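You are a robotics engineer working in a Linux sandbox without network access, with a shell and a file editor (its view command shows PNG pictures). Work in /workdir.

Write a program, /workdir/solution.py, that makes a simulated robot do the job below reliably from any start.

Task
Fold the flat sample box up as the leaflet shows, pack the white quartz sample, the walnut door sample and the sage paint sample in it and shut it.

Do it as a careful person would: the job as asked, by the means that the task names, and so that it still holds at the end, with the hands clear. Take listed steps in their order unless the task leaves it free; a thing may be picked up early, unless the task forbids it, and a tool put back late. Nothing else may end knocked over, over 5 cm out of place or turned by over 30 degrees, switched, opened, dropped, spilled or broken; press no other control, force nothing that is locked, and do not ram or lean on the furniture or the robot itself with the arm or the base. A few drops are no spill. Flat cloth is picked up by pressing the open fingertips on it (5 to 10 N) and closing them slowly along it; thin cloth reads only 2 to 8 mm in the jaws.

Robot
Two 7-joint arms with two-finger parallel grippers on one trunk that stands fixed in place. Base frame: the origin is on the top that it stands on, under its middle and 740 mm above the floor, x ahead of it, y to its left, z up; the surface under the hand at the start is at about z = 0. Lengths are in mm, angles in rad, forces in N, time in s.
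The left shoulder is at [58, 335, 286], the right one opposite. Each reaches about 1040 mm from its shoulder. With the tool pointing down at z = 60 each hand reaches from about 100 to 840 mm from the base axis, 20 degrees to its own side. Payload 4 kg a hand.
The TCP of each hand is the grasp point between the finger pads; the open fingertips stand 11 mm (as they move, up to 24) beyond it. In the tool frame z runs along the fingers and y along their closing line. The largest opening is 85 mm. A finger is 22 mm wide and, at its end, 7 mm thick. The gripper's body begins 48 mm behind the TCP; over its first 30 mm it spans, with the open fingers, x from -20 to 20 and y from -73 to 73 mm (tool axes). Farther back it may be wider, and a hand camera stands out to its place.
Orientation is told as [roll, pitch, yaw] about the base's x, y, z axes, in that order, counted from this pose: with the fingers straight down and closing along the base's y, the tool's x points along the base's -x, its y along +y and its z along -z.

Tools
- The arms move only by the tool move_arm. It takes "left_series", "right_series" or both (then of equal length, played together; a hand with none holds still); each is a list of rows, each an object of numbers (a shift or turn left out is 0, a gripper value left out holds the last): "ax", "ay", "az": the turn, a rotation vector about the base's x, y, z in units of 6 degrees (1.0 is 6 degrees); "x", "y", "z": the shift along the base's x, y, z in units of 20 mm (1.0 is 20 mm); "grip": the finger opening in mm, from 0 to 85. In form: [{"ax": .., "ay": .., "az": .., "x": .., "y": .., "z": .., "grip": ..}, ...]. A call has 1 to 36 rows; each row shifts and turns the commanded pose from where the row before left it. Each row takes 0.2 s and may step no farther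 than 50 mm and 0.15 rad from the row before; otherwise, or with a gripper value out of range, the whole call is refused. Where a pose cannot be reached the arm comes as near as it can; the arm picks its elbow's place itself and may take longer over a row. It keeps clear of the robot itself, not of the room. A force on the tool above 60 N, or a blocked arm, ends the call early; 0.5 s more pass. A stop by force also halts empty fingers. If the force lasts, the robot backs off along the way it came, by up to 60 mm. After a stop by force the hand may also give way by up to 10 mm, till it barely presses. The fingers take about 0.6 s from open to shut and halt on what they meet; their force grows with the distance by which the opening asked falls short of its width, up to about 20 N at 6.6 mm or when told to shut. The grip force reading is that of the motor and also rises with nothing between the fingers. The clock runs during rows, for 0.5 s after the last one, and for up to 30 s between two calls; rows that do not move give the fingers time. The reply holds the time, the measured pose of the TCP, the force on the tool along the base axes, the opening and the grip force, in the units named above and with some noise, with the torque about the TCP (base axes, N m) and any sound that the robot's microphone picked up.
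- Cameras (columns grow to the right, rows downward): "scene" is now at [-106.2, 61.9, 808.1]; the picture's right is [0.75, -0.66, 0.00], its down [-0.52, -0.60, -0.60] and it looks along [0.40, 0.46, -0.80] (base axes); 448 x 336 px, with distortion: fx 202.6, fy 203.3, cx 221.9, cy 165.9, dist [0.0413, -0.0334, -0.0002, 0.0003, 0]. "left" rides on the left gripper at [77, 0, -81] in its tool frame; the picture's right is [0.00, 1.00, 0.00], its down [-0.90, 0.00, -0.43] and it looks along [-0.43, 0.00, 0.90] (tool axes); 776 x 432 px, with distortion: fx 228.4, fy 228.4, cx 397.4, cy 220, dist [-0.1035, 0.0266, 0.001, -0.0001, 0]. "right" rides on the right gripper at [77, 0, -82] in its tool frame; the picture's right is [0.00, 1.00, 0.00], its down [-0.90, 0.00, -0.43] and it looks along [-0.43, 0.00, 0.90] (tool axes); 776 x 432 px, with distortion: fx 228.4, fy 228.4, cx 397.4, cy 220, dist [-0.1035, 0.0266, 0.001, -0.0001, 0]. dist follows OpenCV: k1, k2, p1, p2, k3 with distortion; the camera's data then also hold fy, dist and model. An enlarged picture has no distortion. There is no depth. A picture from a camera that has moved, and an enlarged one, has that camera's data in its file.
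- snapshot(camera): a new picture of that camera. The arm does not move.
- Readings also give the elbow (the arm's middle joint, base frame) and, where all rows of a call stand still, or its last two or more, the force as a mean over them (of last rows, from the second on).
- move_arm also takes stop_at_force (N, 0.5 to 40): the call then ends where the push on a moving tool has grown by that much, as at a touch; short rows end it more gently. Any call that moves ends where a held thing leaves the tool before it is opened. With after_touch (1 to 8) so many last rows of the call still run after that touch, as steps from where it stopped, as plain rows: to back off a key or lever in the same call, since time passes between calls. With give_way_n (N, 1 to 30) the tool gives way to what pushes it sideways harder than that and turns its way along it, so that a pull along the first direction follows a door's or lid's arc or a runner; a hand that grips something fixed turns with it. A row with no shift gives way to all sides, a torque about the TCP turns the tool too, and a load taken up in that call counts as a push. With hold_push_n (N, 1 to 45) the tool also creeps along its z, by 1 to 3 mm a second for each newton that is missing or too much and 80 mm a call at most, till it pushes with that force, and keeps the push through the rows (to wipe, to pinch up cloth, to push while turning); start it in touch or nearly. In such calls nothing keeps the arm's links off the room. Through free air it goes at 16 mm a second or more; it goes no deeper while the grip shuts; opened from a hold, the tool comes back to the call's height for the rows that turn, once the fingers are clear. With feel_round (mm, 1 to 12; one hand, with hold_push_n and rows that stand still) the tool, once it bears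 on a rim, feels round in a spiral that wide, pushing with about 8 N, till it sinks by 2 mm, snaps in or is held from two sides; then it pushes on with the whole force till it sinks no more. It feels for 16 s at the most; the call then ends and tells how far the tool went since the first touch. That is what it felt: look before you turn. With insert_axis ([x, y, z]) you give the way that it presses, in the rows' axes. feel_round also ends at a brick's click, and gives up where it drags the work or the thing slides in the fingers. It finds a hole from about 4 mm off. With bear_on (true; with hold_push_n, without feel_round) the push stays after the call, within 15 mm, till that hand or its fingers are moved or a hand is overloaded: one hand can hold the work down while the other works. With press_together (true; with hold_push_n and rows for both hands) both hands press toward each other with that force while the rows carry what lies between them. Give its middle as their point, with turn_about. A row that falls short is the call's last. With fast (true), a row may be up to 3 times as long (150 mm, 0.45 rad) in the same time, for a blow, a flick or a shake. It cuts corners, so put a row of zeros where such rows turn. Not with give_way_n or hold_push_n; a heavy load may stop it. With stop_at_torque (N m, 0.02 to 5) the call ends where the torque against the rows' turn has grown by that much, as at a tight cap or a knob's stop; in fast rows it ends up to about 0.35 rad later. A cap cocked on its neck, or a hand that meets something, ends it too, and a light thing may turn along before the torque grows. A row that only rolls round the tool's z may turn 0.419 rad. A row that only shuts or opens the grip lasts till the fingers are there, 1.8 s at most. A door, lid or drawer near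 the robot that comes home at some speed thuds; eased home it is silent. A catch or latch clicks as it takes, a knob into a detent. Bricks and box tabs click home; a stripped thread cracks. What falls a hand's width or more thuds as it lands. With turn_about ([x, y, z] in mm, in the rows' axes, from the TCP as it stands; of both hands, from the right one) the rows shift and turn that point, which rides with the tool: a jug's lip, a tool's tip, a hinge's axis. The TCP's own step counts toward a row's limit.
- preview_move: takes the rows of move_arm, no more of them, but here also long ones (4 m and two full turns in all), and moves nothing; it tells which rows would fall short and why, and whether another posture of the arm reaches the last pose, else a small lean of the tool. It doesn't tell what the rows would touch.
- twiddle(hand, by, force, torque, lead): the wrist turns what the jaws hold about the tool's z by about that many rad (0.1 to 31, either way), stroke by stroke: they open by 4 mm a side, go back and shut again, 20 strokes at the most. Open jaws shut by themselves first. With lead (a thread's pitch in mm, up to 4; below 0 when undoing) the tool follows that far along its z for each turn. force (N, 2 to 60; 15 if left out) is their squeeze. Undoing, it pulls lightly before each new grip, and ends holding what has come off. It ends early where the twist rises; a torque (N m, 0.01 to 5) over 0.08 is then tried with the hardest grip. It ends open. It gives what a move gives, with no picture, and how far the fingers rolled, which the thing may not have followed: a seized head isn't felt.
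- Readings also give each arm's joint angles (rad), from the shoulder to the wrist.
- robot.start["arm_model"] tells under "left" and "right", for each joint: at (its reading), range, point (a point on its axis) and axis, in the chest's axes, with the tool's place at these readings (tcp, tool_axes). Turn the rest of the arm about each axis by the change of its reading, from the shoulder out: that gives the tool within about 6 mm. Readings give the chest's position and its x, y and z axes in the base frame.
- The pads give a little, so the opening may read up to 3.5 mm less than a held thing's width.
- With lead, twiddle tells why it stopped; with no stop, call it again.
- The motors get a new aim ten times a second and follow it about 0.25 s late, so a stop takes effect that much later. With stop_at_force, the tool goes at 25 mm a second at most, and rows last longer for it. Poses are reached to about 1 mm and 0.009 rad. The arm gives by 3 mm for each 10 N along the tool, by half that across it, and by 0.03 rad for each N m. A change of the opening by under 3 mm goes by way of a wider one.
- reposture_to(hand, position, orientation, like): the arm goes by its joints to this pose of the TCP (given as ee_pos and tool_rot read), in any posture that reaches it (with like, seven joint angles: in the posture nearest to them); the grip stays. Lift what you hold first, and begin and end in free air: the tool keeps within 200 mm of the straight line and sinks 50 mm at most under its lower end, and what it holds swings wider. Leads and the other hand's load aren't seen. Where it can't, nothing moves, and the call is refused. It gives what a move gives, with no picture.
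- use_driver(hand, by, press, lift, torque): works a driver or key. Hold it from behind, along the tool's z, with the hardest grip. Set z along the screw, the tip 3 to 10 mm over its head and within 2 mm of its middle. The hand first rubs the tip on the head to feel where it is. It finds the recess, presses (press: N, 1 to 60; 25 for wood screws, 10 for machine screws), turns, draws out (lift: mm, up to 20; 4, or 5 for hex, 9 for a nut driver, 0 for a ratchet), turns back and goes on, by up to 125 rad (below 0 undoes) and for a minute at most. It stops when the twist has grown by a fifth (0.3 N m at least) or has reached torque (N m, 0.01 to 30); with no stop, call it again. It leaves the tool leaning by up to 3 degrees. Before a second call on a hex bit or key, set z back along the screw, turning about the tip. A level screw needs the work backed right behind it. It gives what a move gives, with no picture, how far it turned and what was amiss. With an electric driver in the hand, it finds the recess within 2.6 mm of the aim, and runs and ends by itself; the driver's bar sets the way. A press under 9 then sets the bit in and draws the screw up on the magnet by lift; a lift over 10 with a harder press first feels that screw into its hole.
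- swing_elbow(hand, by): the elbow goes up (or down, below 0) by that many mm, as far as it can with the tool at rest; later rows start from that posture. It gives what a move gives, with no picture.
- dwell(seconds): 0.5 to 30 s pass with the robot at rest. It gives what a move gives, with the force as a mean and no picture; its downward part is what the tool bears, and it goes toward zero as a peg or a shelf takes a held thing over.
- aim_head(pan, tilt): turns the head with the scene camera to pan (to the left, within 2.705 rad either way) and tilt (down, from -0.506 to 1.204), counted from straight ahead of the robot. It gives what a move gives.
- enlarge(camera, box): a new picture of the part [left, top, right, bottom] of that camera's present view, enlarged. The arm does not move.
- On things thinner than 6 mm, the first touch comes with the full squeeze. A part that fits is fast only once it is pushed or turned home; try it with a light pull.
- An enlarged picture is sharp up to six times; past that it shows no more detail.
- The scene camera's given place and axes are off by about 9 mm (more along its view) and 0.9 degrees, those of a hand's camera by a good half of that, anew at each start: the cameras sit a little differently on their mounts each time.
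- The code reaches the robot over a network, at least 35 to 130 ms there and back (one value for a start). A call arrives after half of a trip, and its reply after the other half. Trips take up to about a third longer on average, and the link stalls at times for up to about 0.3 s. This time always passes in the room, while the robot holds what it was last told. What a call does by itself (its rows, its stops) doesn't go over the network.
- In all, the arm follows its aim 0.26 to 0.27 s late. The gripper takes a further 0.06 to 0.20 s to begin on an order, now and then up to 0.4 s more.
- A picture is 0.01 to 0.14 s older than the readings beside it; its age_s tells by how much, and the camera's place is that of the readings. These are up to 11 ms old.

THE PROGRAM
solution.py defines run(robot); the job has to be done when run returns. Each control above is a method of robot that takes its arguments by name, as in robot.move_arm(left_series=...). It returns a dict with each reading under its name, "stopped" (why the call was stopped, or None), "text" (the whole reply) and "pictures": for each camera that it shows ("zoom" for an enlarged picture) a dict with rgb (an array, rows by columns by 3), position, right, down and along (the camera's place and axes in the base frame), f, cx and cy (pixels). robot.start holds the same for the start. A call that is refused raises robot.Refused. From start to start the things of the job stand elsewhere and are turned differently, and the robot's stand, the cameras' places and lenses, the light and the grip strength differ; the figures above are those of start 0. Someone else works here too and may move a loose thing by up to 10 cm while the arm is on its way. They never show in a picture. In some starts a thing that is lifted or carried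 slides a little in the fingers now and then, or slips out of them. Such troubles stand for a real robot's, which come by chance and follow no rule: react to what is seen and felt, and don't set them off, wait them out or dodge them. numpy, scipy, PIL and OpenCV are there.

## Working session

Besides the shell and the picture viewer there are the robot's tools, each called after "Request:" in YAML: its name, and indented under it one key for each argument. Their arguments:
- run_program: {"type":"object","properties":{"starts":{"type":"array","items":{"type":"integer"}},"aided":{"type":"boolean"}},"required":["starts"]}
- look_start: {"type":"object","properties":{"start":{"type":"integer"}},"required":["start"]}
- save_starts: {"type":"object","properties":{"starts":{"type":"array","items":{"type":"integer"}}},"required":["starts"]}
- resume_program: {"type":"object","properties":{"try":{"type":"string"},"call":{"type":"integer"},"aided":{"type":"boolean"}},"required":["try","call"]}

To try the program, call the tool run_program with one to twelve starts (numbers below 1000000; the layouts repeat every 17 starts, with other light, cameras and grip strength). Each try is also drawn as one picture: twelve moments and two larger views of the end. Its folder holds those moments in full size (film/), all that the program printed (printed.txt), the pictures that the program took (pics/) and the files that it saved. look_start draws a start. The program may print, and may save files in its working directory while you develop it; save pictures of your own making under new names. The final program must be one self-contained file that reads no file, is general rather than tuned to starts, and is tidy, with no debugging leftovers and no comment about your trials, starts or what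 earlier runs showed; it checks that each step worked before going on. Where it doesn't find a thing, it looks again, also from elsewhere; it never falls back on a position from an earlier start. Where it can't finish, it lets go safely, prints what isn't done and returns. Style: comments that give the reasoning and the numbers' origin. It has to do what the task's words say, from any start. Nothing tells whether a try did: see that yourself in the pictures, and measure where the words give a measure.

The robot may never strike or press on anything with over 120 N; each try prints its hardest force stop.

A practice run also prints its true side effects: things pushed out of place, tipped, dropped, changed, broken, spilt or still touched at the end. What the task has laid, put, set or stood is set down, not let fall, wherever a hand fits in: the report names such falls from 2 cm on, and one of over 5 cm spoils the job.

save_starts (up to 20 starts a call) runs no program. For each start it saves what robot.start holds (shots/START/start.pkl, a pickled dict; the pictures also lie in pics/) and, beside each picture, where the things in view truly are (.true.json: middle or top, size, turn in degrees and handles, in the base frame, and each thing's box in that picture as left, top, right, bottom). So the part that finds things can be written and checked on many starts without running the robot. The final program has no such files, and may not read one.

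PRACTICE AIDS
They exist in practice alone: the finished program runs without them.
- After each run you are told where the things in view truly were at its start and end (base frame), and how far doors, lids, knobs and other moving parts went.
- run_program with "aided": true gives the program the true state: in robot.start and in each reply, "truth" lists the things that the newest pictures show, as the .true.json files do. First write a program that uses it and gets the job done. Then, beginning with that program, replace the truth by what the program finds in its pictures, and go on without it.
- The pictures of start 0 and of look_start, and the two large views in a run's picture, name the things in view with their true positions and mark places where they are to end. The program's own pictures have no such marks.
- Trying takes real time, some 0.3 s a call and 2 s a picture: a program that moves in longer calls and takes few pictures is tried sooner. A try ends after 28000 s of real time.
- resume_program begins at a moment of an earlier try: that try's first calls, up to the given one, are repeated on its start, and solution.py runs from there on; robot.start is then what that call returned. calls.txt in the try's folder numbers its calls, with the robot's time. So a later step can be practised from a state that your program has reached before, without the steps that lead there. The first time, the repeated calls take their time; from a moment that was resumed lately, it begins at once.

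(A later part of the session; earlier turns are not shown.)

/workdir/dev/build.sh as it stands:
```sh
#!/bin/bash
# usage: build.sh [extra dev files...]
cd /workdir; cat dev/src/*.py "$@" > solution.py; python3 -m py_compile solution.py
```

```bash
cd /workdir && cat dev/src/70_job.py
```

```text
# --------------------------------------------------------------------------- the job

CREASE_FORCE = 25.0
SEAT_FORCE = 30.0
WING_ROWS = dict(zip(WINGS, (4, 10)))
LIFT_ANGLE = 50.0  # lifted this far, a panel stays up by 20 degrees
PATIENCE = 6.0  # how often a step is tried; a try that never got to its stroke counts for less


def worded(step):
    kind, name = step
    return {"ear": "fold in the {}", "stand": "square the {}", "roll": "roll in the {}",
            "seat": "press home the {}", "upright": "raise the {}"}.get(kind, kind + " the {}").format(name)


class Job(Crew):
    """The strokes of each step, and the checks and new tries that go with them."""

    def __init__(self, robot):
        super().__init__(robot)
        self.todo = list(STEPS)
        self.tried = []  # the ways in which the present step has been tried
        self.shunned = []  # places of the box in which it was out of reach

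    def stroke(self, hand, poses, **options):
        """Moves through poses given in the box's frame."""
        self.hands.must_move(hand, *self.in_room(poses), **options)

    # ---- folding

    def lift_edge(self, name, hand, choice):
        """Gets a panel that lies flat off the table, by friction on its edge; tells how far it rose.

        The fingertips find the table and then the edge, press toward the crease and rise. The
        arm bends by a centimetre under that push, so each move is set by the force that it feels.
        """
        hands, edge = self.hands, lifting_stroke(name, *choice)
        length, force, turned = panel_length(name), edge_force(name), placed(self.seen.place)[0]
        out = turned @ edge.out
        self.stroke(hand, edge.poses([(length + 18, HOVER), (length + 18, 12)]), step=30.0)
        if not hands.shift(hand, -18 * UP, step=3.0, stop_at_force=3.0):
            raise Trouble("the fingertips did not find the table")
        hands.shift(hand, -7 * out, step=9.0)
        if not hands.shift(hand, -30 * out, step=3.0, stop_at_force=min(6.0, 0.7 * force)):
            return 0.0
        self.note("edge", hand)
        start = to = hands.pose(hand)[0]
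        stride, wanted, risen, second = max(9.0, length / 11), -force * out + UP, 0.0, edge.opening
        for _ in range(16):
            aim = hands.aim[hand][0]
            by = to - hands.pose(hand)[0] + hands.give(hand) @ (wanted + hands.force(hand))
            hands.must_move(hand, [aim + by / 2] + [aim + by] * 3)
            self.note("lift", hand)
            if second and (hands.pose(hand)[0] - start)[2] > 12:
                start, second = start + self.change_fingers(hand, edge, choice[1]), False
                force *= 0.7
                self.note("changed", hand)
            at, felt = hands.pose(hand)[0], hands.force(hand)
            height, inward = (at - start)[2], (start - at) @ out
            if height < 4 and inward > 12 or hands.force(self.holder)[2] < 10:
                raise Trouble("the box slides away under the holding hand")
            angle = np.arcsin(np.clip(height / length, 0, 0.9))
            radial = np.cos(angle) * out + np.sin(angle) * UP
            push = felt @ radial
            if height > 4 and (push < min(2, force / 4) or inward > 0.5 * length):
                break
            risen = np.degrees(angle)
            if risen > LIFT_ANGLE:
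                break
            ahead = angle + (stride if height > 4 else 4 if push > 0.75 * force else 0) / length
            to = at + length * (np.cos(ahead) * out + np.sin(ahead) * UP - radial)
            wanted = -force * radial + (push * radial - felt if height > 4 else 2 * UP)
        hands.must_move(hand, [at + 3 * radial, start + 16 * out + (height + 4) * UP], step=12.0)
        self.note("released", hand)
        return risen

    def change_fingers(self, hand, edge, lean):
        """Passes a lifted edge from the finger in front to the other; tells how the TCP shifted.

        The first finger has only its corner on the edge, which slips off as the long flap bows.
        The second is put a centimetre lower before it comes forward, so its side takes the edge.
        """
        turned, sign = placed(self.seen.place)[0], int(np.sign(lean))
        P, R = [self.hands.aim[hand][0]], [self.hands.aim[hand][1]]
        first, second = edge.corners[::sign] @ edge.R
        for corner, swing in ((first, turn(turned @ turn(UP, STRIDE_YAW * sign) @ edge.out, lean)),
                              (first, turn(UP, -STRIDE_YAW * sign)), (second, turn(UP, -3 * sign))):
            P.append(P[-1] + (np.eye(3) - swing) @ R[-1] @ corner)
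            R.append(swing @ R[-1])
        self.hands.must_move(hand, P[1:] + P[-1:] * 2, np.array(R[1:] + R[-1:] * 2), angle=0.05)
        return P[-1] - P[0]

    def fold_flat_panel(self, name, hand, choice):
        edge = EdgeStroke(name, *choice)
        length = panel_length(name)
        points = push_points(length, DEEPEST[kind_of(name)])
        # Leaning against the push to come, the holding hand adds its friction to the table's.
        self.hold_down(0.22 * self.hands.force(self.holder)[2] * placed(self.seen.place)[0] @ edge.out)
        # From 35 degrees a panel springs back to 14, and from there on it can be pushed up.
        if (self.seen.angles.get(name, 0) < 14
                and not any(self.lift_edge(name, hand, choice) > 35 + 9 * (name in ROLL) for _ in range(2))):
            raise Trouble("its edge slips off the fingertips")
        self.stroke(hand, edge.poses([(points[0][0], 12), points[0]]), step=15.0)
        self.stroke(hand, edge.poses(points), step=7.0)
        self.note("deepest", hand)
        if name == "lid flap":
            self.hands.wait(hand, 24)
            self.note("creased", hand)
        elif name not in ROLL:
            self.hands.bear_down(hand, CREASE_FORCE, WING_ROWS[name] if name in WINGS else 24)
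            self.note("creased", hand)
        x, z = points[-1]
        self.stroke(hand, edge.poses([(x + 12, z + 30), (x + 30, HOVER + 30)] if x < 0 else
                                     [(length, z - 15), (length + 10, HOVER + 10)]), step=20.0)

    def fold_ear(self, name, hand, choice):
        angles = self.seen.angles
        sweep = np.linspace(angles.get(name, 0) - 22, DEEPEST["ear"], 14)
        P, R, opening = ear_path(name, angles, sweep, *choice)
        self.stroke(hand, (P[:2], R[:2], opening[:2]), step=20.0)
        self.stroke(hand, (P[2:-1], R[2:-1], opening[2:-1]), step=12.0, stop_at_force=14.0)
        self.hands.wait(hand, 24)
        self.note("deepest", hand)
        P, R, opening = ear_path(name, angles, [120, 90], *choice)
        self.stroke(hand, (P[1:], R[1:], opening[1:]), step=20.0)

    def stand_side(self, name, hand, choice):
        """The jaws set a side square. Leaning out it lets its ears sag; leaning in it would scrape
        the inner wall that is to be rolled down between the sides."""
        self.grip_wall(hand, self.in_room(jaw_poses(name, grip_lines(name, self.seen.angles), *choice)))
        self.hands.wait(hand, 10)
        self.leave_wall(hand)

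    def pinch_and_lift(self, hand, poses, back):
        """The jaws come down, shut, lift, wait for the crease to set, and leave by the last poses."""
        hands = self.hands
        P, R, opening = self.in_room(poses)
        hands.work(hand, P[:2], R[:2], opening[:2], step=20.0)
        hands.work(hand, P[2:3], R[2:3], opening[2:3])
        hands.wait(hand, 2)
        self.note("pinched", hand)
        hands.work(hand, P[3:-back], R[3:-back], opening[3:-back], step=10.0)
        hands.wait(hand, 20)
        self.note("raised", hand)
        hands.work(hand, P[-back:], R[-back:], opening[-back:], step=14.0)

    def lift_lid(self, name, hand, choice):
        self.pinch_and_lift(hand, lift_path(*choice), 2)

    def roll_front(self, name, hand, choice):
        hands = self.hands
        P, R, opening = self.in_room(jaw_poses(name, roll_lines(self.seen.angles), *choice))
        hands.work(hand, P[:2], R[:2], opening[:2], step=20.0)
        hands.work(hand, P[2:-3], R[2:-3], opening[2:-3], step=8.0, angle=0.07)
        self.note("rolled", hand)
        for _ in range(3):
            hands.work(hand, P[-3:-2], R[-3:-2], opening[-3:-2], step=8.0, angle=0.07)
            hands.settle(hand, P[-3])
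            self.note("settled", hand)
            hands.work(hand, P[-2:-1] + (hands.aim[hand][0] - P[-3]) * UP, R[-2:-1], opening[-2:-1], step=4.0)
            hands.set_grip(hand, 0)
            hands.wait(hand, 12)
            self.note("squeezed", hand)
            shut = hands.width(hand) < 13
            if shut and len(self.tried) > 1:
                # The tabs have missed their slots before: a new, higher grip draws the wall down.
                for width, rise in (14, 16), (0, -16):
                    hands.set_grip(hand, width)
                    hands.shift(hand, rise * UP, step=4.0)
                self.note("drawn", hand)
            hands.set_grip(hand, 26)
            if shut:
                break
        hands.work(hand, P[-1:], R[-1:], opening[-1:], step=20.0)

    def seat_tabs(self, name, hand, choice):
        hands = self.hands
        P, R, _ = self.in_room(seat_path(*choice))
        hands.must_move(hand, [P[0], P[1] + 8 * UP], R[0], 0, step=20.0)
        hands.move(hand, P[1] - 3 * UP, step=3.0, stop_at_force=4.0)
        hands.bear_down(hand, SEAT_FORCE, 15)
        self.note("seated", hand)
        hands.must_move(hand, P[0], step=15.0)

    def stand_lid(self, name, hand, choice):
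        edge = EdgeStroke(name, *choice)
        rise, back = upright_points(lid_slope(self.seen.angles))
        self.stroke(hand, edge.poses(rise[:2]), step=25.0)
        self.stroke(hand, edge.poses(rise[2:]), step=14.0)
        self.hands.wait(hand, 25)
        self.note("held", hand)
        self.stroke(hand, edge.poses(back), step=25.0)

    def shut_lid(self, name, hand, choice):
        hands = self.hands

        def poses(lines):
            return self.in_room(jaw_poses("back wall", lines, *choice))

        lines = shut_lines(lid_slope(self.seen.angles))
        hands.work(hand, *poses(lines[:2]), step=25.0)
        for k in range(2, len(lines), 3):
            hands.work(hand, *poses(lines[k:k + 3]), step=14.0)
            self.note(f"lid {k}", hand)
            if np.linalg.norm(hands.force(hand)) > 8:
                raise Trouble("the lid is stuck")
        for slope, opening in ((TUCK_SLOPE, 65), (164, 59)):
            hands.work(hand, *poses([shut_line(slope, opening)] * 4))
            self.note(f"squeezed {opening}", hand)
            if not hands.glide(hand, *poses([shut_line(TUCKED_SLOPE, opening)]), step=2.5,
                               stop_at_force=5.0):
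                break
        else:
            raise Trouble("its flap does not go in")
        self.note("lowered", hand)
        hands.glide(hand, *poses([shut_line(a, opening) for a in (175, SHUT_SLOPE)]), step=2.5,
                    stop_at_force=10.0)
        self.note("pressed", hand)
        hands.work(hand, *poses(home_lines(opening)[:2]), step=12.0)
        hands.glide(hand, *poses(home_lines(opening)[2:]), step=2.5, stop_at_force=6.0)
        hands.wait(hand, 28)
        self.note("home", hand)
        hands.move(hand, hands.aim[hand][0] + np.outer([10, 90], UP), step=20.0)

    def pack(self, name):
        """Carries a sample to its berth; by way of a handier spot if no grasp suits both ends."""
        def packed():
            goal = outside(self.seen.place, BERTHS[name])
            return any(self.carry(name, hand, goal, CARD, low)
                       for low in (True, False) for hand in self.takers(name))

        self.coax(name)
        if not packed() and not self.in_box(self.seen.loose[name]):
            scores = {hand: self.ease(pack_step(name, self.seen.angles, [hand])) for hand in HANDS}
            if max(scores.values()) < FAIR_SCORE:
                raise OutOfReach("no hand reaches into the box")
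            self.bring_near(name, max(scores, key=scores.get))
            if name in self.missing:
                raise Moved(f"the {name} is not where it was put")
            if not packed():
                raise OutOfReach("no hand can take it to the box")
        self.tried.append(None)

    # ---- step by step

    def coming_steps(self, count):
        """The next steps, each with the box as the one before leaves it."""
        angles, steps = self.seen.angles, []
        for kind, name in self.todo[:count]:
            steps.append(pack_step(name, angles, self.takers(name) or HANDS) if kind == "pack"
                         else make_step(kind, name, angles))
            angles = after(kind, name, angles)
        return steps

    def attempt(self):
        """Tries the next step once, and slides the box to a better place first if need be."""
        seen, (step,) = self.seen, self.coming_steps(1)
        stuck = any(misplacement(seen.place, place) < 25 for place in self.shunned)
        self.trace("score", self.ease(step))
        if stuck or self.ease(step) < FAIR_SCORE - 8:
            if standing_walls(seen.angles):
                self.shift_box(self.coming_steps(9), self.shunned)
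            else:  # either side may come first, and then gives a hold
                sides = [entry for entry in self.todo if entry[1].endswith("side") and entry[0] == "crease"]
                steps = [make_step(*entry, seen.angles) for entry in sides] or [step]
                if self.drag_blank(steps, self.shunned):
                    self.todo[:2] = self.todo[1::-1]
            (step,) = self.coming_steps(1)
        kind, name = self.todo[0]
        if kind == "pack":
            return self.pack(name)
        # A way's last choice only turns the hand round; else what has failed is tried differently.
        step.work.cost += [8 * sum(way[:-1] == choice[:-1] for way in self.tried) for choice in step.work.choices]
        for _, _, way, *_ in step.pairs(self.arms, seen.place, seen.room.solids)[:1]:
            low = step.work.balls[way].reshape(-1, 3)
            self.clear(on_places(np.vstack([low[low[:, 2] < 45], step.points]), seen.place), seen.place)
        hand, choice = self.take_places(step)
        self.trace("way", hand, choice)
        self.tried.append(choice)
        {"crease": self.fold_flat_panel, "ear": self.fold_ear, "stand": self.stand_side,
         "roll": self.roll_front, "seat": self.seat_tabs, "lift": self.lift_lid,
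         "upright": self.stand_lid, "shut": self.shut_lid}[kind](name, hand, choice)
        seen.box.angles = after(kind, name, seen.angles)
        if kind == "seat" and self.hands.clicks >= 2:  # locked, the tray is square
            seen.angles.update(dict.fromkeys(ROLL + EARS[::2] + [side + " side" for side in SIDES], 90))
            self.look(hand)
        else:  # from just above the lid, a camera sees too little to tell whether it is shut
            self.look(None if kind == "shut" else hand, outcomes(kind, name))
        self.note("done", hand)

    def has_worked(self):
        """Whether the next step is done. The pictures give a fold to some 4 degrees, so one that
        more tries do not better may be that much less each time."""
        (kind, name), seen = self.todo[0], self.seen
        if not self.tried or name in self.missing:
            return False
        if kind != "pack":
            return shortfall(kind, name, seen.angles) < 4 * (len(self.tried) - 1) * (kind != "shut")
        spot = inside(seen.place, seen.loose[name])
        spot[2] = BERTHS[name][2] + wrap(spot[2] - BERTHS[name][2], 180)
        if misplacement(spot, BERTHS[name]) > 4 + 5 * len(self.tried):
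            return False
        seen.packed[name] = spot
        del seen.loose[name]
        return True

    def finish_step(self):
        """Does the next step. After a mishap it looks what has come of it, and tries again."""
        self.tried, self.shunned, self.sought, self.pinned = [], [], set(), set()
        patience, trouble = PATIENCE, None
        while patience > 0:
            try:
                if trouble:
                    self.back_off()
                    if self.tried and self.todo[0][0] != "pack":
                        self.look(None if self.todo[0][0] == "shut" else HANDS[0], outcomes(*self.todo[0]))
                self.find_missing()
                if trouble and self.has_worked():
                    return
                trouble = None
                self.attempt()
                if self.has_worked():
                    return
                self.trace("falls short")
                print(f"{worded(self.todo[0])}: not far enough yet.")
                patience -= 1
            except Trouble as error:
                self.trace("TROUBLE", error)
                print(f"{worded(self.todo[0])}: {error}.")
                # Routes are sought by lot, so one that was not found is worth a second search.
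                if isinstance(error, OutOfReach) and (patience < PATIENCE or not isinstance(error, NoRoute)):
                    self.shunned.append(self.seen.place.copy())
                patience -= 0.4 if isinstance(error, Moved) else 0.6 if isinstance(error, OutOfReach) else 1
                trouble = error
        raise trouble or Trouble("it does not stay as it should")

    def fold_and_pack(self):
        try:
            self.survey(self.hands.robot.start)
        except Trouble as trouble:
            print(f"The look round begins anew: {trouble}.")
            self.back_off()
            self.survey()
        rolls = 0
        while self.todo:
            self.trace("==", *self.todo[0])
            self.finish_step()
            kind, name = self.todo.pop(0)
            rolls += kind == "roll"
            if kind == "seat" and self.hands.clicks < 2:
                if rolls < 3:
                    self.todo[:0] = [("roll", name), ("seat", name)]
                else:
                    print("The front wall's two tabs were not heard to click home.")

    def lower_load(self, hand):
        """Lowers a sample till it bears on something; where nothing is there, nearer to the box."""
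        for _ in range(6):
            P = self.hands.pose(hand)[0]
            if self.hands.move(hand, P * [1, 1, 0] + 8 * UP, step=5.0, stop_at_force=4.0):
                return
            P[2] = 50
            self.hands.move(hand, [P, P + 70 * unit((self.seen.place - P) * [1, 1, 0])], step=15.0)

    def back_off(self):
        """The hands set down what they carry, open a little and rise clear of the box."""
        hands, lid_moves = self.hands, bool(self.todo) and self.todo[0][0] in ("upright", "shut")
        for hand in sorted(HANDS, key=lambda h: h == self.holder):
            hands.aim[hand] = hands.pose(hand)
            if hand == self.carrier and self.holds_sample(hand):
                self.lower_load(hand)
            if 1 < hands.width(hand) < 60:
                hands.set_grip(hand, hands.width(hand) + 12)
            P, R = hands.pose(hand)
            rise = (LID_REACH + 50 if lid_moves and hand != self.holder else HOVER) - (P + TIP * R[:, 2])[2]
            if hand == self.holder:
                self.let_go()
            elif rise > 5:
                hands.move(hand, P + rise * UP, step=15.0)
        self.carrier = None


def run(robot):
    job = Job(robot)
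    try:
        job.fold_and_pack()
        print("The box is folded, packed and shut.")
    except Trouble as trouble:
        print(f"Gave up: {trouble}. Not done: {', '.join(map(worded, job.todo))}.")
    try:
        job.back_off()
    except Trouble as trouble:
        print(f"The hands may not be clear of the box: {trouble}.")
```

```bash
cd /workdir && dev/build.sh dev/watch.py && cat dev/watch.py | head -100 && grep -n "DEEPEST\|\"wing\"" dev/src/*.py
```

```text
# ---- dev only: logs the true state beside what the program believes
import time, pickle, traceback
np.set_printoptions(suppress=True, precision=1, linewidth=200)
LOG = open('log.txt', 'w')
def log(*a):
    print(*a, file=LOG); LOG.flush()
I = lambda v: ','.join(f'{int(round(x))}' for x in v)
SHORT = lambda n: ''.join(w[0] for w in n.replace('lid flap','f l a p').split()) if ' ' in n else n
TRUTH = {}; LAST = {}; NOW = [0]
def take_truth(r):
    NOW[0] = r.get('time_s', NOW[0])
    for t in r.get('truth') or []: TRUTH[t['name'].replace('flat sample box ', '')] = t
def true_place(n='flat sample box'):
    b = TRUTH[n]; return np.array([*b['centre'][:2], b['yaw']-90.*(n == 'flat sample box')])
def true_angles():
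    return {n: t['now'] for n, t in TRUTH.items() if 'now' in t}
def changed():
    if 'flat sample box' not in TRUTH: return ''
    now = {SHORT(n): f'{a:.0f}' for n, a in sorted(true_angles().items())}
    now['box'] = f"{I(true_place())}t{TRUTH['flat sample box']['tilt']}"
    now.update({n[:2].upper(): I(true_place(n)) + f"z{TRUTH[n]['centre'][2]:.0f}" for n in BERTHS if n in TRUTH})
    out = ' '.join(f'{n}={a}' for n, a in now.items() if LAST.get(n, '0') != a and (a != '-0' or n in LAST and LAST[n] not in ('0', '-0'))); LAST.update(now); return out
def note(self, tag, hand):
    if tag in ('let go', 'released'): return
    h = self.hands; R, t = placed(self.seen.place); P, rot = h.pose(hand)
    log(f"{NOW[0]:5.0f} {tag} {hand[0]} tip={I(R.T@(P+tip_reach(h.width(hand))*rot[:,2]-t))} e={I(R.T@(P-h.aim[hand][0]))} F={I(R.T@h.force(hand))} w={h.width(hand):.0f} oF={I(R.T@h.force(OTHER[hand]))}", changed())
def trace(self, *a):
    more = []; e = self.seen
    if a[0] == 'look':
        ta = true_angles()
        if 'flat sample box' in TRUTH:
            d = inside(true_place(), e.place); d[2] = wrap(d[2])
            more = ['err', d, ' '.join(f'{SHORT(n)}{e.angles.get(n, 0) - v:+.0f}' for n, v in ta.items() if abs(e.angles.get(n, 0) - v) > 3.5), changed()]
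        else: more = [I(e.place), ' '.join(f'{SHORT(n)}{v:.0f}' for n, v in e.angles.items() if abs(LAST.get(n, 0) - v) > 3)]; LAST.update(e.angles)
    if a[0] in ('sample', 'laid', 'missing', 'TROUBLE'): more = [changed()]
    if a[0] == '==': more = [f'call {CALLS[0]} cpu {time.process_time():.0f}']
    log(f'{NOW[0]:5.0f}', *[np.round(x, 1) if isinstance(x, (float, np.ndarray)) else x for x in a], *more)
    if a[0] == 'TROUBLE': note(self, 'trouble', 'left'); note(self, 'trouble', 'right')
    if a[0] in ('==', 'TROUBLE'): keep(tag=a[0], state=state_of(self))
Job.note, Job.trace = note, trace
def state_of(job):
    e = job.seen
    return dict(mounts=e.mounts, greys=e.greys, edges=e.room.edges, furniture=e.room.furniture.items, leaflet=e.leaflet.place, place=e.place, angles=e.angles, loose=e.loose, packed=e.packed, heights=e.heights,
                todo=job.todo, holder=job.holder, clicks=job.hands.clicks, grip=job.hands.grip, reply={**job.hands.reply, 'pictures': {}}, call=CALLS[0], start={**job.hands.robot.start, 'pictures': {}})
def keep(**more):
    with open('data.pkl', 'ab') as f: pickle.dump(dict(truth=dict(TRUTH), time=NOW[0], **more), f)
CALLS = [0]
def call(self, control, _inner=Hands.call, **k):
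    r = _inner(self, control, **k); take_truth(r); CALLS[0] += 1
    for l in r['text'].split('\n'):
        if l.startswith('heard') or 'stopped in' in l and 'stop_at_force' not in k or 'blocked' in l or 'limit' in l: log('      HEARD', f"{NOW[0]:.0f}", l[:130])
    return r
Hands.call = call
def view(self, camera, reply=None, _inner=Eyes.view):
    reply = reply or self.hands.call('snapshot', camera=camera); p = reply['pictures'][camera]
    keep(tag='view', camera=camera, reply={**reply, 'pictures': {camera: {**p, 'rgb': cv2.imencode('.png', p['rgb'])[1]}}}, hands={**self.hands.reply, 'pictures': {}},
         prior=self.box and dict(place=self.place, angles=self.angles, loose=self.loose, packed=self.packed, heights=self.heights))
    return _inner(self, camera, reply)
Eyes.view = view
def run(robot, _inner=run):
    take_truth(robot.start)
    try: _inner(robot)
    except Exception: log(traceback.format_exc()); raise
    robot.dwell(seconds=3)
    for c in HANDS: take_truth(robot.snapshot(camera=c))
    log('END', NOW[0], changed())
dev/src/45_strokes.py:288:DEEPEST = {"side": 168.0, "ear": 156.0, "front wall": 84.0, "wing": 168.0, "flap": 140.0}
dev/src/45_strokes.py:289:ALONGS = {"side": (0, -50, 50), "front wall": (0,), "wing": (0, -22, 22),
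dev/src/45_strokes.py:297:    return name if name in DEEPEST else name.split()[-1]
dev/src/45_strokes.py:325:        deepest = DEEPEST[kind_of(name)]
dev/src/45_strokes.py:421:    rest = {"side": 90, "ear": 90, "front wall": 42, "wing": 98, "flap": 80}
dev/src/45_strokes.py:465:    least = {"side": 75, "front wall": 24, "flap": 68, "wing": 86,
dev/src/70_job.py:98:        points = push_points(length, DEEPEST[kind_of(name)])
dev/src/70_job.py:120:        sweep = np.linspace(angles.get(name, 0) - 22, DEEPEST["ear"], 14)
```

Request:
run_program:
  starts: [73,75,82]
  aided: true

```text
start 73: the program ran to its end; ended at 1159 s after 587 calls; force stops 0; side effects: none; picture: runs/070_start73/film.png
truly, at the start (base frame, mm): flat sample box middle [331.0, 408.0, 2.0], turned 113.0 degrees; white quartz sample middle [370.0, 646.0, 10.0], turned -139.0 degrees; flat sample box inside top [330.0, 407.0, 3.0], turned 113.0 degrees; walnut door sample middle [577.0, 280.0, 10.0], turned -64.0 degrees; sage paint sample middle [720.0, 407.0, 10.0], turned -128.0 degrees; sample box leaflet middle [399.0, 44.0, 133.0], turned -131.0 degrees; flat sample box right front ear middle [398.0, 563.0, 2.0], turned to -0.0 degrees (shut 90.0, open 0.0); flat sample box inner wall middle [496.0, 478.0, 2.0], turned to 0.0 degrees (shut 90.0, open 0.0); flat sample box wall top middle [470.0, 467.0, 2.0], turned to -0.0 degrees (shut 90.0, open 0.0); flat sample box front wall middle [444.0, 456.0, 2.0], turned to -0.0 degrees (shut 90.0, open 0.0); flat sample box right side middle [285.0, 515.0, 2.0], turned to 0.0 degrees (shut 90.0, open 0.0); flat sample box left front ear middle [490.0, 348.0, 2.0], turned to -0.0 degrees (shut 90.0, open 0.0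); flat sample box left back ear middle [265.0, 252.0, 2.0], turned to 0.0 degrees (shut 90.0, open 0.0); flat sample box right back ear middle [173.0, 467.0, 2.0], turned to 0.0 degrees (shut 90.0, open 0.0); flat sample box left side middle [377.0, 300.0, 2.0], turned to 0.0 degrees (shut 90.0, open 0.0); flat sample box back wall middle [219.0, 360.0, 2.0], turned to -0.0 degrees (shut 90.0, open 0.0)
truly, at the end (base frame, mm): flat sample box inside top [499.0, 399.0, 3.0], turned 110.0 degrees; flat sample box lid middle [494.0, 397.0, 53.0], turned to 92.0 degrees (shut 90.0, open 0.0); flat sample box left lid wing middle [527.0, 316.0, 33.0], turned to 90.6 degrees (shut 90.0, open 0.0); flat sample box back wall middle [409.0, 366.0, 27.0], turned to 87.5 degrees (shut 90.0, open 0.0); flat sample box left side middle [532.0, 313.0, 27.0], turned to 90.1 degrees (shut 90.0, open 0.0); flat sample box wall top middle [588.0, 431.0, 52.0], turned to 91.9 degrees (shut 90.0, open 0.0); flat sample box right lid wing middle [468.0, 478.0, 33.0], turned to 94.1 degrees (shut 90.0, open 0.0); flat sample box right side middle [469.0, 485.0, 27.0], turned to 89.4 degrees (shut 90.0, open 0.0); flat sample box inner wall middle [585.0, 430.0, 27.0], turned to 87.3 degrees (shut 90.0, open 0.0); flat sample box front wall middle [591.0, 432.0, 27.0], turned to 89.4 degrees (shut 90.0, open 0.0); sample box leaflet middle [399.0, 44.0, 133.0], turned -131.0 degrees
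truly, parts that move: flat sample box right front ear turns from 90 (shut) to 0 (open) degrees: -0 at the start, -77.2 to 154.1 on the way, 89.6 at the end; flat sample box inner wall turns from 90 (shut) to 0 (open) degrees: 0 at the start, 0 to 111.2 on the way, 87.3 at the end; flat sample box wall top turns from 90 (shut) to 0 (open) degrees: -0 at the start, -0.1 to 98 on the way, 91.9 at the end; flat sample box front wall turns from 90 (shut) to 0 (open) degrees: -0 at the start, -0 to 90.5 on the way, 89.4 at the end; flat sample box right side turns from 90 (shut) to 0 (open) degrees: 0 at the start, 0 to 160.6 on the way, 89.4 at the end; flat sample box left front ear turns from 90 (shut) to 0 (open) degrees: -0 at the start, -76.5 to 153.7 on the way, 89.6 at the end; flat sample box left back ear turns from 90 (shut) to 0 (open) degrees: 0 at the start, -75.1 to 156.1 on the way, 89.8 at the end; flat sample box right back ear turns from 90 (shut) to 0 (open) degrees: 0 at the start, -77.1 to 145.7 on the way, 89.4 at the end
The box is folded, packed and shut.

start 75: the program ran to its end; ended at 1301 s after 682 calls; force stops 0; side effects: none; picture: runs/070_start75/film.png
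truly, at the start (base frame, mm): flat sample box middle [268.0, 349.0, 2.0], turned 128.0 degrees; white quartz sample middle [459.0, 538.0, 10.0], turned 54.0 degrees; flat sample box inside top [266.0, 348.0, 3.0], turned 128.0 degrees; walnut door sample middle [350.0, 639.0, 10.0], turned -130.0 degrees; sage paint sample middle [638.0, 297.0, 10.0], turned -149.0 degrees; sample box leaflet middle [358.0, -58.0, 133.0], turned -142.0 degrees; flat sample box left back ear middle [244.0, 182.0, 2.0], turned to 0.0 degrees (shut 90.0, open 0.0); flat sample box left side middle [340.0, 257.0, 2.0], turned to 0.0 degrees (shut 90.0, open 0.0); flat sample box inner wall middle [409.0, 460.0, 2.0], turned to 0.0 degrees (shut 90.0, open 0.0); flat sample box wall top middle [387.0, 442.0, 2.0], turned to -0.0 degrees (shut 90.0, open 0.0); flat sample box front wall middle [364.0, 425.0, 2.0], turned to -0.0 degrees (shut 90.0, open 0.0); flat sample box left lid wing middle [142.0, 115.0, 2.0], turned to 0.0 degrees (shut 90.0, open 0.0); flat sample box right front ear middle [292.0, 517.0, 2.0], turned to -0.0 degrees (shut 90.0, open 0.0); flat sample box left front ear middle [436.0, 332.0, 2.0], turned to -0.0 degrees (shut 90.0, open 0.0); flat sample box back wall middle [171.0, 274.0, 2.0], turned to -0.0 degrees (shut 90.0, open 0.0); flat sample box right side middle [196.0, 442.0, 2.0], turned to 0.0 degrees (shut 90.0, open 0.0)
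truly, at the end (base frame, mm): flat sample box lid middle [256.0, 383.0, 55.0], turned to 91.2 degrees (shut 90.0, open 0.0); flat sample box left lid wing middle [339.0, 355.0, 35.0], turned to 90.7 degrees (shut 90.0, open 0.0); flat sample box left side middle [344.0, 357.0, 27.0], turned to 90.0 degrees (shut 90.0, open 0.0); flat sample box back wall middle [224.0, 298.0, 27.0], turned to 87.5 degrees (shut 90.0, open 0.0); flat sample box wall top middle [292.0, 477.0, 52.0], turned to 92.1 degrees (shut 90.0, open 0.0); flat sample box lid flap middle [289.0, 469.0, 36.0], turned to 88.3 degrees (shut 90.0, open 0.0); flat sample box right lid wing middle [178.0, 417.0, 35.0], turned to 94.7 degrees (shut 90.0, open 0.0); flat sample box inner wall middle [291.0, 473.0, 27.0], turned to 87.1 degrees (shut 90.0, open 0.0); flat sample box right side middle [173.0, 422.0, 27.0], turned to 89.6 degrees (shut 90.0, open 0.0); flat sample box front wall middle [294.0, 480.0, 27.0], turned to 89.5 degrees (shut 90.0, open 0.0); sample box leaflet middle [358.0, -58.0, 133.0], turned -142.0 degrees
truly, parts that move: flat sample box left back ear turns from 90 (shut) to 0 (open) degrees: 0 at the start, -76.9 to 158.3 on the way, 90.3 at the end; flat sample box left side turns from 90 (shut) to 0 (open) degrees: 0 at the start, 0 to 160.5 on the way, 90 at the end; flat sample box inner wall turns from 90 (shut) to 0 (open) degrees: 0 at the start, 0 to 109.1 on the way, 87.1 at the end; flat sample box wall top turns from 90 (shut) to 0 (open) degrees: -0 at the start, -0 to 97.8 on the way, 92.1 at the end; flat sample box front wall turns from 90 (shut) to 0 (open) degrees: -0 at the start, -0 to 90.5 on the way, 89.5 at the end; flat sample box left lid wing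 turns from 90 (shut) to 0 (open) degrees: 0 at the start, 0 to 172 on the way, 90.7 at the end; flat sample box right front ear turns from 90 (shut) to 0 (open) degrees: -0 at the start, -78.1 to 155.8 on the way, 89.6 at the end; flat sample box left front ear turns from 90 (shut) to 0 (open) degrees: -0 at the start, -76.9 to 155 on the way, 89.6 at the end
crease the right lid wing: its edge slips off the fingertips.
The box is folded, packed and shut.

start 82: the program ran to its end; ended at 1380 s after 721 calls; force stops 0; side effects: none; picture: runs/070_start82/film.png
truly, at the start (base frame, mm): flat sample box middle [278.0, 379.0, 2.0], turned 161.0 degrees; white quartz sample middle [511.0, 350.0, 10.0], turned -107.0 degrees; flat sample box inside top [278.0, 377.0, 3.0], turned 161.0 degrees; walnut door sample middle [489.0, 573.0, 10.0], turned -133.0 degrees; sage paint sample middle [655.0, 475.0, 10.0], turned 46.0 degrees; sample box leaflet middle [518.0, 77.0, 133.0], turned -133.0 degrees; flat sample box left lid wing middle [302.0, 115.0, 2.0], turned to 0.0 degrees (shut 90.0, open 0.0); flat sample box inner wall middle [336.0, 549.0, 2.0], turned to 0.0 degrees (shut 90.0, open 0.0); flat sample box wall top middle [327.0, 522.0, 2.0], turned to -0.0 degrees (shut 90.0, open 0.0); flat sample box left front ear middle [428.0, 457.0, 2.0], turned to -0.0 degrees (shut 90.0, open 0.0); flat sample box front wall middle [317.0, 495.0, 2.0], turned to -0.0 degrees (shut 90.0, open 0.0); flat sample box lid flap middle [166.0, 46.0, 2.0], turned to 0.0 degrees (shut 90.0, open 0.0); flat sample box left back ear middle [350.0, 226.0, 2.0], turned to 0.0 degrees (shut 90.0, open 0.0); flat sample box lid middle [202.0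, 152.0, 2.0], turned to 0.0 degrees (shut 90.0, open 0.0); flat sample box right front ear middle [207.0, 532.0, 2.0], turned to -0.0 degrees (shut 90.0, open 0.0); flat sample box left side middle [389.0, 341.0, 2.0], turned to 0.0 degrees (shut 90.0, open 0.0)
truly, at the end (base frame, mm): flat sample box inside top [377.0, 321.0, 3.0], turned -30.0 degrees; flat sample box lid middle [380.0, 326.0, 53.0], turned to 92.3 degrees (shut 90.0, open 0.0); flat sample box right lid wing middle [452.0, 281.0, 32.0], turned to 94.7 degrees (shut 90.0, open 0.0); flat sample box right side middle [456.0, 274.0, 27.0], turned to 89.5 degrees (shut 90.0, open 0.0); flat sample box back wall middle [425.0, 405.0, 27.0], turned to 87.7 degrees (shut 90.0, open 0.0); flat sample box wall top middle [330.0, 239.0, 53.0], turned to 90.8 degrees (shut 90.0, open 0.0); flat sample box lid flap middle [334.0, 246.0, 31.0], turned to 87.5 degrees (shut 90.0, open 0.0); flat sample box left lid wing middle [303.0, 366.0, 32.0], turned to 90.0 degrees (shut 90.0, open 0.0); flat sample box inner wall middle [332.0, 242.0, 27.0], turned to 88.4 degrees (shut 90.0, open 0.0); flat sample box front wall middle [328.0, 236.0, 27.0], turned to 89.4 degrees (shut 90.0, open 0.0); flat sample box left side middle [297.0, 365.0, 27.0], turned to 89.7 degrees (shut 90.0, open 0.0); sample box leaflet middle [518.0, 77.0, 133.0], turned -133.0 degrees
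truly, parts that move: flat sample box left lid wing turns from 90 (shut) to 0 (open) degrees: 0 at the start, 0 to 172 on the way, 90 at the end; flat sample box inner wall turns from 90 (shut) to 0 (open) degrees: 0 at the start, 0 to 109.8 on the way, 88.4 at the end; flat sample box wall top turns from 90 (shut) to 0 (open) degrees: -0 at the start, -0 to 97.5 on the way, 90.8 at the end; flat sample box left front ear turns from 90 (shut) to 0 (open) degrees: -0 at the start, -74.2 to 155 on the way, 89.6 at the end; flat sample box front wall turns from 90 (shut) to 0 (open) degrees: -0 at the start, -0 to 90.4 on the way, 89.4 at the end; flat sample box lid flap turns from 90 (shut) to 0 (open) degrees: 0 at the start, 0 to 133 on the way, 87.5 at the end; flat sample box left back ear turns from 90 (shut) to 0 (open) degrees: 0 at the start, -72 to 160.5 on the way, 91.5 at the end; flat sample box lid turns from 90 (shut) to 0 (open) degrees: 0 at the start, -8.8 to 92.5 on the way, 92.3 at the end
crease the left side: its edge slips off the fingertips.
crease the left lid wing: its edge slips off the fingertips.
crease the left lid wing: its edge slips off the fingertips.
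pack the sage paint sample: the left hand was stopped: stopped in row 8 (left hand): the held thing left the tool; the commanded pose is now the measured one.
The box is folded, packed and shut.
```

```bash
cd /workdir && for k in 73 75 82; do echo "== $k"; grep -E "llw|rlw|TROUBLE|falls short|END|squeezed [56]|lowered|pressed|home" runs/070_start$k/log.txt | cut -c1-190 | grep -v " lift " | tail -32; done
```

```text
== 73
  847 edge r tip=-287,-140,0 e=0,0,0 F=0,0,1 w=0 oF=0,8,40 lbe=90 llw=0
  862 deepest r tip=-286,-70,12 e=0,2,4 F=0,-1,5 w=0 oF=0,8,40 llw=160 box=508,406,20t0
  864 creased r tip=-287,-70,5 e=0,0,0 F=2,2,17 w=0 oF=0,9,40 llw=172
  865 look 1 err [-1.1 -0.4 -0. ] fw+4 llw=91
  894 edge l tip=-264,142,2 e=0,0,0 F=0,1,-1 w=0 oF=1,-5,36 rlw=1 box=508,407,20t0
  910 deepest l tip=-265,71,15 e=0,-1,3 F=1,0,5 w=0 oF=1,-6,36 rlw=158
  913 creased l tip=-265,70,6 e=0,0,0 F=2,-2,24 w=0 oF=0,-6,36 rlw=172
  915 look 1 err [-1.4 -0.6 -0. ] fw+4 rlw=94
  953 pinched l tip=-238,84,15 e=1,0,0 F=0,0,0 w=3 oF=-3,0,20 rlw=103
  963 look 1 err [-2.1 -1.3 -0. ] lid+10 bw=14 rbe=84 rlw=94
 1136 squeezed 65 l tip=50,-34,88 e=-1,1,1 F=0,0,0 w=66 oF=0,-1,0 flap=107 WH=449,376,-70z13
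 1138 lowered l tip=57,-35,68 e=0,0,1 F=1,1,0 w=66 oF=1,0,0 lid=78 flap=100
 1140 pressed l tip=66,-35,57 e=-1,0,1 F=0,1,0 w=65 oF=0,0,0 fw=89 lid=91 flap=89
 1150 home l tip=101,-34,56 e=-1,1,0 F=0,1,0 w=65 oF=-1,0,-1 lid=92 flap=88
END 1154.2 
== 75
  288 slid l tip=61,-107,25 e=1,0,0 F=0,0,1 w=3 oF=0,0,0 llw=0 box=370,390,8t0
  825 look 1 err [-1.6 -0.1 -0.3]  llw=1
  916 deepest l tip=-265,-72,11 e=0,-1,2 F=-2,-1,5 w=0 oF=-2,8,40 llw=161
  917 creased l tip=-265,-71,6 e=0,0,0 F=-1,-1,23 w=0 oF=0,8,40 llw=172
  919 look 1 err [-1.1  0.8 -0.2]  llw=91
  960 edge r tip=-286,140,0 e=0,0,0 F=2,1,-1 w=0 oF=0,-8,41 rlw=1
  977 edge r tip=-288,133,1 e=0,0,0 F=0,2,0 w=0 oF=-1,-8,41 rlw=27 box=261,389,69t0
  984 TROUBLE its edge slips off the fingertips rlw=35
 1010 deepest r tip=-264,71,12 e=1,-1,3 F=0,0,6 w=0 oF=0,-6,40 rlw=161 box=260,389,69t0
 1013 creased r tip=-264,70,6 e=0,0,0 F=2,0,24 w=0 oF=-1,-6,39 rlw=172
 1015 look 1 err [-0.3  0.1 -0. ]  rlw=95
 1055 pinched r tip=-237,-85,16 e=1,0,1 F=1,-1,-1 w=3 oF=1,-2,42 llw=103 box=260,389,69t0
 1065 look 1 err [-0.5 -0.8 -0.1] lid+7 bw=13 llw=91 rbe=85 box=259,389,69t0
 1264 squeezed 65 l tip=50,-35,88 e=-1,0,1 F=-2,0,5 w=67 oF=0,0,1 lid=67 flap=105 box=259,390,69t0
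 1268 lowered l tip=56,-35,67 e=0,0,1 F=0,0,1 w=66 oF=0,0,0 fw=89 lid=79 flap=97 box=259,389,69t0 WA=299,402,-112z13
 1269 pressed l tip=66,-36,55 e=-1,-1,0 F=0,0,0 w=65 oF=0,0,0 lid=91 flap=89
 1280 home l tip=102,-35,55 e=0,0,0 F=0,0,0 w=65 oF=0,0,1 fw=90
END 1297.6 
== 82
  204 TROUBLE its edge slips off the fingertips ls=37
  294 slid l tip=-21,-92,25 e=0,-2,0 F=1,2,5 w=3 oF=1,0,0 llw=0 box=341,419,11t0
  897 TROUBLE its edge slips off the fingertips 
  941 edge l tip=-287,-135,0 e=0,0,0 F=0,-1,0 w=0 oF=1,6,22 llw=19
  950 TROUBLE its edge slips off the fingertips llw=33
  985 deepest l tip=-265,-71,13 e=0,0,3 F=1,-2,5 w=0 oF=0,6,24 llw=159
  987 creased l tip=-264,-72,6 e=0,0,0 F=-3,2,23 w=0 oF=0,5,24 llw=172
  988 look 1 err [ 0.8 -2.3 -0.5]  llw=90
 1040 deepest r tip=-244,71,16 e=-1,-1,4 F=1,3,5 w=0 oF=0,-8,39 rlw=155
 1042 creased r tip=-242,70,6 e=0,0,0 F=1,-1,23 w=0 oF=1,-8,39 rlw=172
 1044 look 1 err [-0.9 -0.4  0.1] fw+4 rlw=95
 1071 pinched l tip=-237,86,14 e=1,1,-1 F=2,2,0 w=3 oF=-1,-1,40 lid=-2 rlw=103 box=219,188,-128t0
 1081 look 1 err [ 1.5 -1.6  0.4] lid+9 bw=14 rlw=95
 1270 TROUBLE the left hand was stopped: stopped in row 8 (left hand): the held thing left the tool; the commanded pose is now the measured one SA=653,470,46z10
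 1348 squeezed 65 l tip=49,-1,90 e=-1,-1,2 F=0,-2,5 w=68 oF=0,0,0 lid=67 flap=100 WH=405,368,-30z13 WA=333,317,-120z13
 1352 lowered l tip=55,-1,67 e=-1,-1,0 F=0,1,2 w=64 oF=0,-1,0 lid=80 flap=94 rs=89 WA=334,317,-120z13
 1354 pressed l tip=67,0,55 e=0,0,0 F=-1,0,1 w=64 oF=0,1,1 lid=91 flap=90
 1364 home l tip=103,2,53 e=1,2,-2 F=-1,0,0 w=64 oF=-1,0,1 lid=92 flap=88 rs=90
END 1376.3 
```

```bash
cd /workdir && sed -n 280,345p dev/src/45_strokes.py && sed -n 410,482p dev/src/45_strokes.py && grep -n "def bear_down" -A14 dev/src/50_motion.py
```

```text
    return [(x, z + 18, tilt, opening), (17 - LID_LENGTH, z + 18, tilt, opening),
            (17 - LID_LENGTH, 51, tilt, opening)]


# The flap's edge comes down to the wall top at a slope of 166 degrees; at 170 it is well inside.
TUCK_SLOPE, TUCKED_SLOPE, SHUT_SLOPE = 160.0, 169.5, 181.0
# How deep each crease is folded. Held there for some seconds, card springs back to 0.6 of that.
# The sides yield only 162 degrees, as their ears then bear on the flat walls.
DEEPEST = {"side": 168.0, "ear": 156.0, "front wall": 84.0, "wing": 168.0, "flap": 140.0}
ALONGS = {"side": (0, -50, 50), "front wall": (0,), "wing": (0, -22, 22),
          "flap": (0, -35, 35)}
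FLOOR_SPOTS = [(0, 0), (-50, -45), (-50, 45), (50, -45), (50, 45)]
LID_SPOTS = [(-240, 0), (-190, -40), (-190, 40), (-290, -40), (-290, 40), (-175, 0),
             (-250, -45), (-250, 45)]


def kind_of(name):
    return name if name in DEEPEST else name.split()[-1]


def edge_force(name):
    """The push (N) against a flat panel's edge whose friction then lifts it.

    A crease breaks at 0.22 N m, which takes 10 N on a short panel. The long front flap needs 3 N,
    and with more than 10 N it would buckle and break the wrong crease.
    """
    return 7.0 if name in ROLL else 15.0


def panel_length(name):
    """From a crease to the panel's free edge."""
    point, out, _ = crease(name)
    return ((outline("inner wall" if name in ROLL else name) - point) @ out).max()


def make_step(kind, name, angles):
    """A step of this kind on the named panel, with the box standing as `angles` say."""
    if kind in ("lift", "upright", "shut"):
        moving = ["back wall", "lid"] + LID_FLAPS
    else:
        moving = ROLL if name in ROLL else [name] + [e for e in EARS if PANELS[e][0] == name]
    beside = raised_solids(angles, without=moving)
    stages, shove = [{name: 90}], None
    footing = outline("floor") * 0.8
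    if kind in ("crease", "ear"):
        deepest = DEEPEST[kind_of(name)]
        stages = [{name: angle} for angle in (20, 40, 62, 90, deepest)]
    if kind == "crease":
        length, alongs = panel_length(name), ALONGS[kind_of(name)]
        work = edge_ways(name, push_points(length, deepest), alongs, beside)
        point, out, axis = crease(name)
        footing = np.vstack([footing] + [point + (length + 36) * out + a * axis for a in alongs])
        shove = -out * edge_force(name)
    elif kind == "ear":
        work = ear_ways(name, angles, [angles.get(name, 0) - 22, 40, 100, deepest], beside)
    elif kind == "stand":
        work = jaw_ways(name, grip_lines(name, angles), (0, -45, 45), beside)
    elif kind == "roll":
        work = jaw_ways(name, roll_lines(angles), (0, -45, 45), beside)
        stages.append({name: 90, "wall top": 80})
    elif kind == "seat":
        work = finger_ways(seat_path, (0, -40, 40), beside)
    elif kind == "lift":
        work, stages = lift_ways(beside), [{name: 25}, {name: 50}]
    else:
        slope = lid_slope(angles)
                       for distance in distances for heading in range(0, 360, 30)
                       for lean in (15, -3, -20, -35)])


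def pack_step(name, angles, workers=HANDS):
    work = grasp_ways(BERTHS[name], CARD, 56.0, raised_solids(angles))
    return Step(work, None, [angles], outline("floor"), workers=workers)


def after(kind, name, angles):
    """The angles that a step is expected to leave."""
    rest = {"side": 90, "ear": 90, "front wall": 42, "wing": 98, "flap": 80}
    if kind == "crease":
        ears = {ear: -41 for ear in EARS if PANELS[ear][0] == name}
        return {**angles, name: rest[kind_of(name)], **ears}
    if kind == "ear":
        return {**angles, name: rest["ear"], PANELS[name][0]: 81}
    return {**angles, **{
        "stand": {name: 90},
        "roll": dict.fromkeys(ROLL + EARS[::2], 90), "lift": {name: 13}, "upright": {name: 36},
        "seat": {}, "pack": {}, "shut": {"back wall": 90, "lid": 90}}[kind]}


def outcomes(kind, name):
    """For the hinges that a step turns, rows of the settings that it may leave, well done or not.

    From one setting to the next, the panel's edge moves by 3 to 4 mm.
    """
    def row(hinge, low, high, step=4.0):
        return [{hinge: angle} for angle in np.arange(low, high, step)]

    if kind in ("roll", "seat"):
        rolled = {"front wall": 90, "wall top": 84, "inner wall": 95}
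        return [[{hinge: share * angle for hinge, angle in rolled.items()} for share in np.linspace(0.2, 1, 50)]]
    if kind in ("lift", "upright"):
        return [row(name, 0, 70, 1.0)]
    if kind == "shut":
        # Unless its flap is in, the lid springs back, and so does the back wall.
        slopes_ = np.arange(26, 184, 1.3)
        walls = np.interp(slopes_, [26, 52, 102, 140], [26, 52, 52, 90])
        return [[{"back wall": wall, "lid": slope - wall} for wall, slope in zip(walls, slopes_)]]
    if kind == "ear":
        return [row(PANELS[name][0], 66, 102), row(name, -60, 120)]
    if kind == "pack":
        return []
    if name in ROLL:
        return [row(name, 0, 70, 2.0), row("wall top", 0, 44)]
    ears = [row(ear, -60, 10) for ear in EARS if PANELS[ear][0] == name and kind == "crease"]
    return [row(name, 0, 165 if name.endswith("side") else 125), *ears]


def shortfall(kind, name, angles):
    """By how many degrees a step's fold is less than the steps after it need."""
    if kind == "shut":  # a lid whose flap is not in springs back to less than 120 degrees
        return 170 - angles["back wall"] - angles.get("lid", 0)
    least = {"side": 75, "front wall": 24, "flap": 68, "wing": 86,
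             "ear": 82, "stand": 86, "roll": 80, "seat": 0, "lift": 8, "upright": 26}
    return least[kind_of(name) if kind == "crease" else kind] - angles.get(name, 0)


def all_outcomes(angles, but):
    """Rows of settings for the hinges that have been folded, each round its last known one."""
    return [[{name: angles[name] + by} for by in np.arange(-40, 41, 4.0)]
            for name in PANELS if abs(angles.get(name, 0)) > 8 and name not in but]


TRAY_STEPS = [("crease", "right side"), ("crease", "left side"), ("ear", "right back ear"),
              ("ear", "right front ear"), ("stand", "right side"), ("ear", "left front ear"),
              ("ear", "left back ear"), ("stand", "left side"), ("crease", "front wall"),
              ("roll", "front wall"), ("seat", "front wall")]
LID_STEPS = [("crease", name) for name in LID_FLAPS] + [("lift", "back wall"),
                                                         ("upright", "back wall")]
STEPS = TRAY_STEPS + LID_STEPS + [("pack", name) for name in BERTHS] + [("shut", "lid")]
117:    def bear_down(self, hand, force, rows, sideways=np.zeros(3), **options):
118-        """Presses down with up to this force, and sideways with that; tells the force it took.
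119-
120-        The arm gives aslant, and pressing straight down would drag the box along. So the tool
121-        creeps the way that the arm gives.
122-        """
123-        joints, give = self.arms[hand].give(self.joints(hand))
124-        axis = unit(give @ -UP)
125-        force = min(force, MOST_GIVE / np.linalg.norm(joints @ UP))
126-        for push in force * np.array([1, 0.85, 0.7]):
127-            to = self.aim[hand][0] + give @ (sideways + self.force(hand) * [1, 1, 0])
128-            if not self.move(hand, [to] * rows, hold_push_n=float((sideways - push * UP) @ axis),
129-                             insert_axis=axis.tolist(), **options):
130-                break
131-        return self.force(hand)[2]
```

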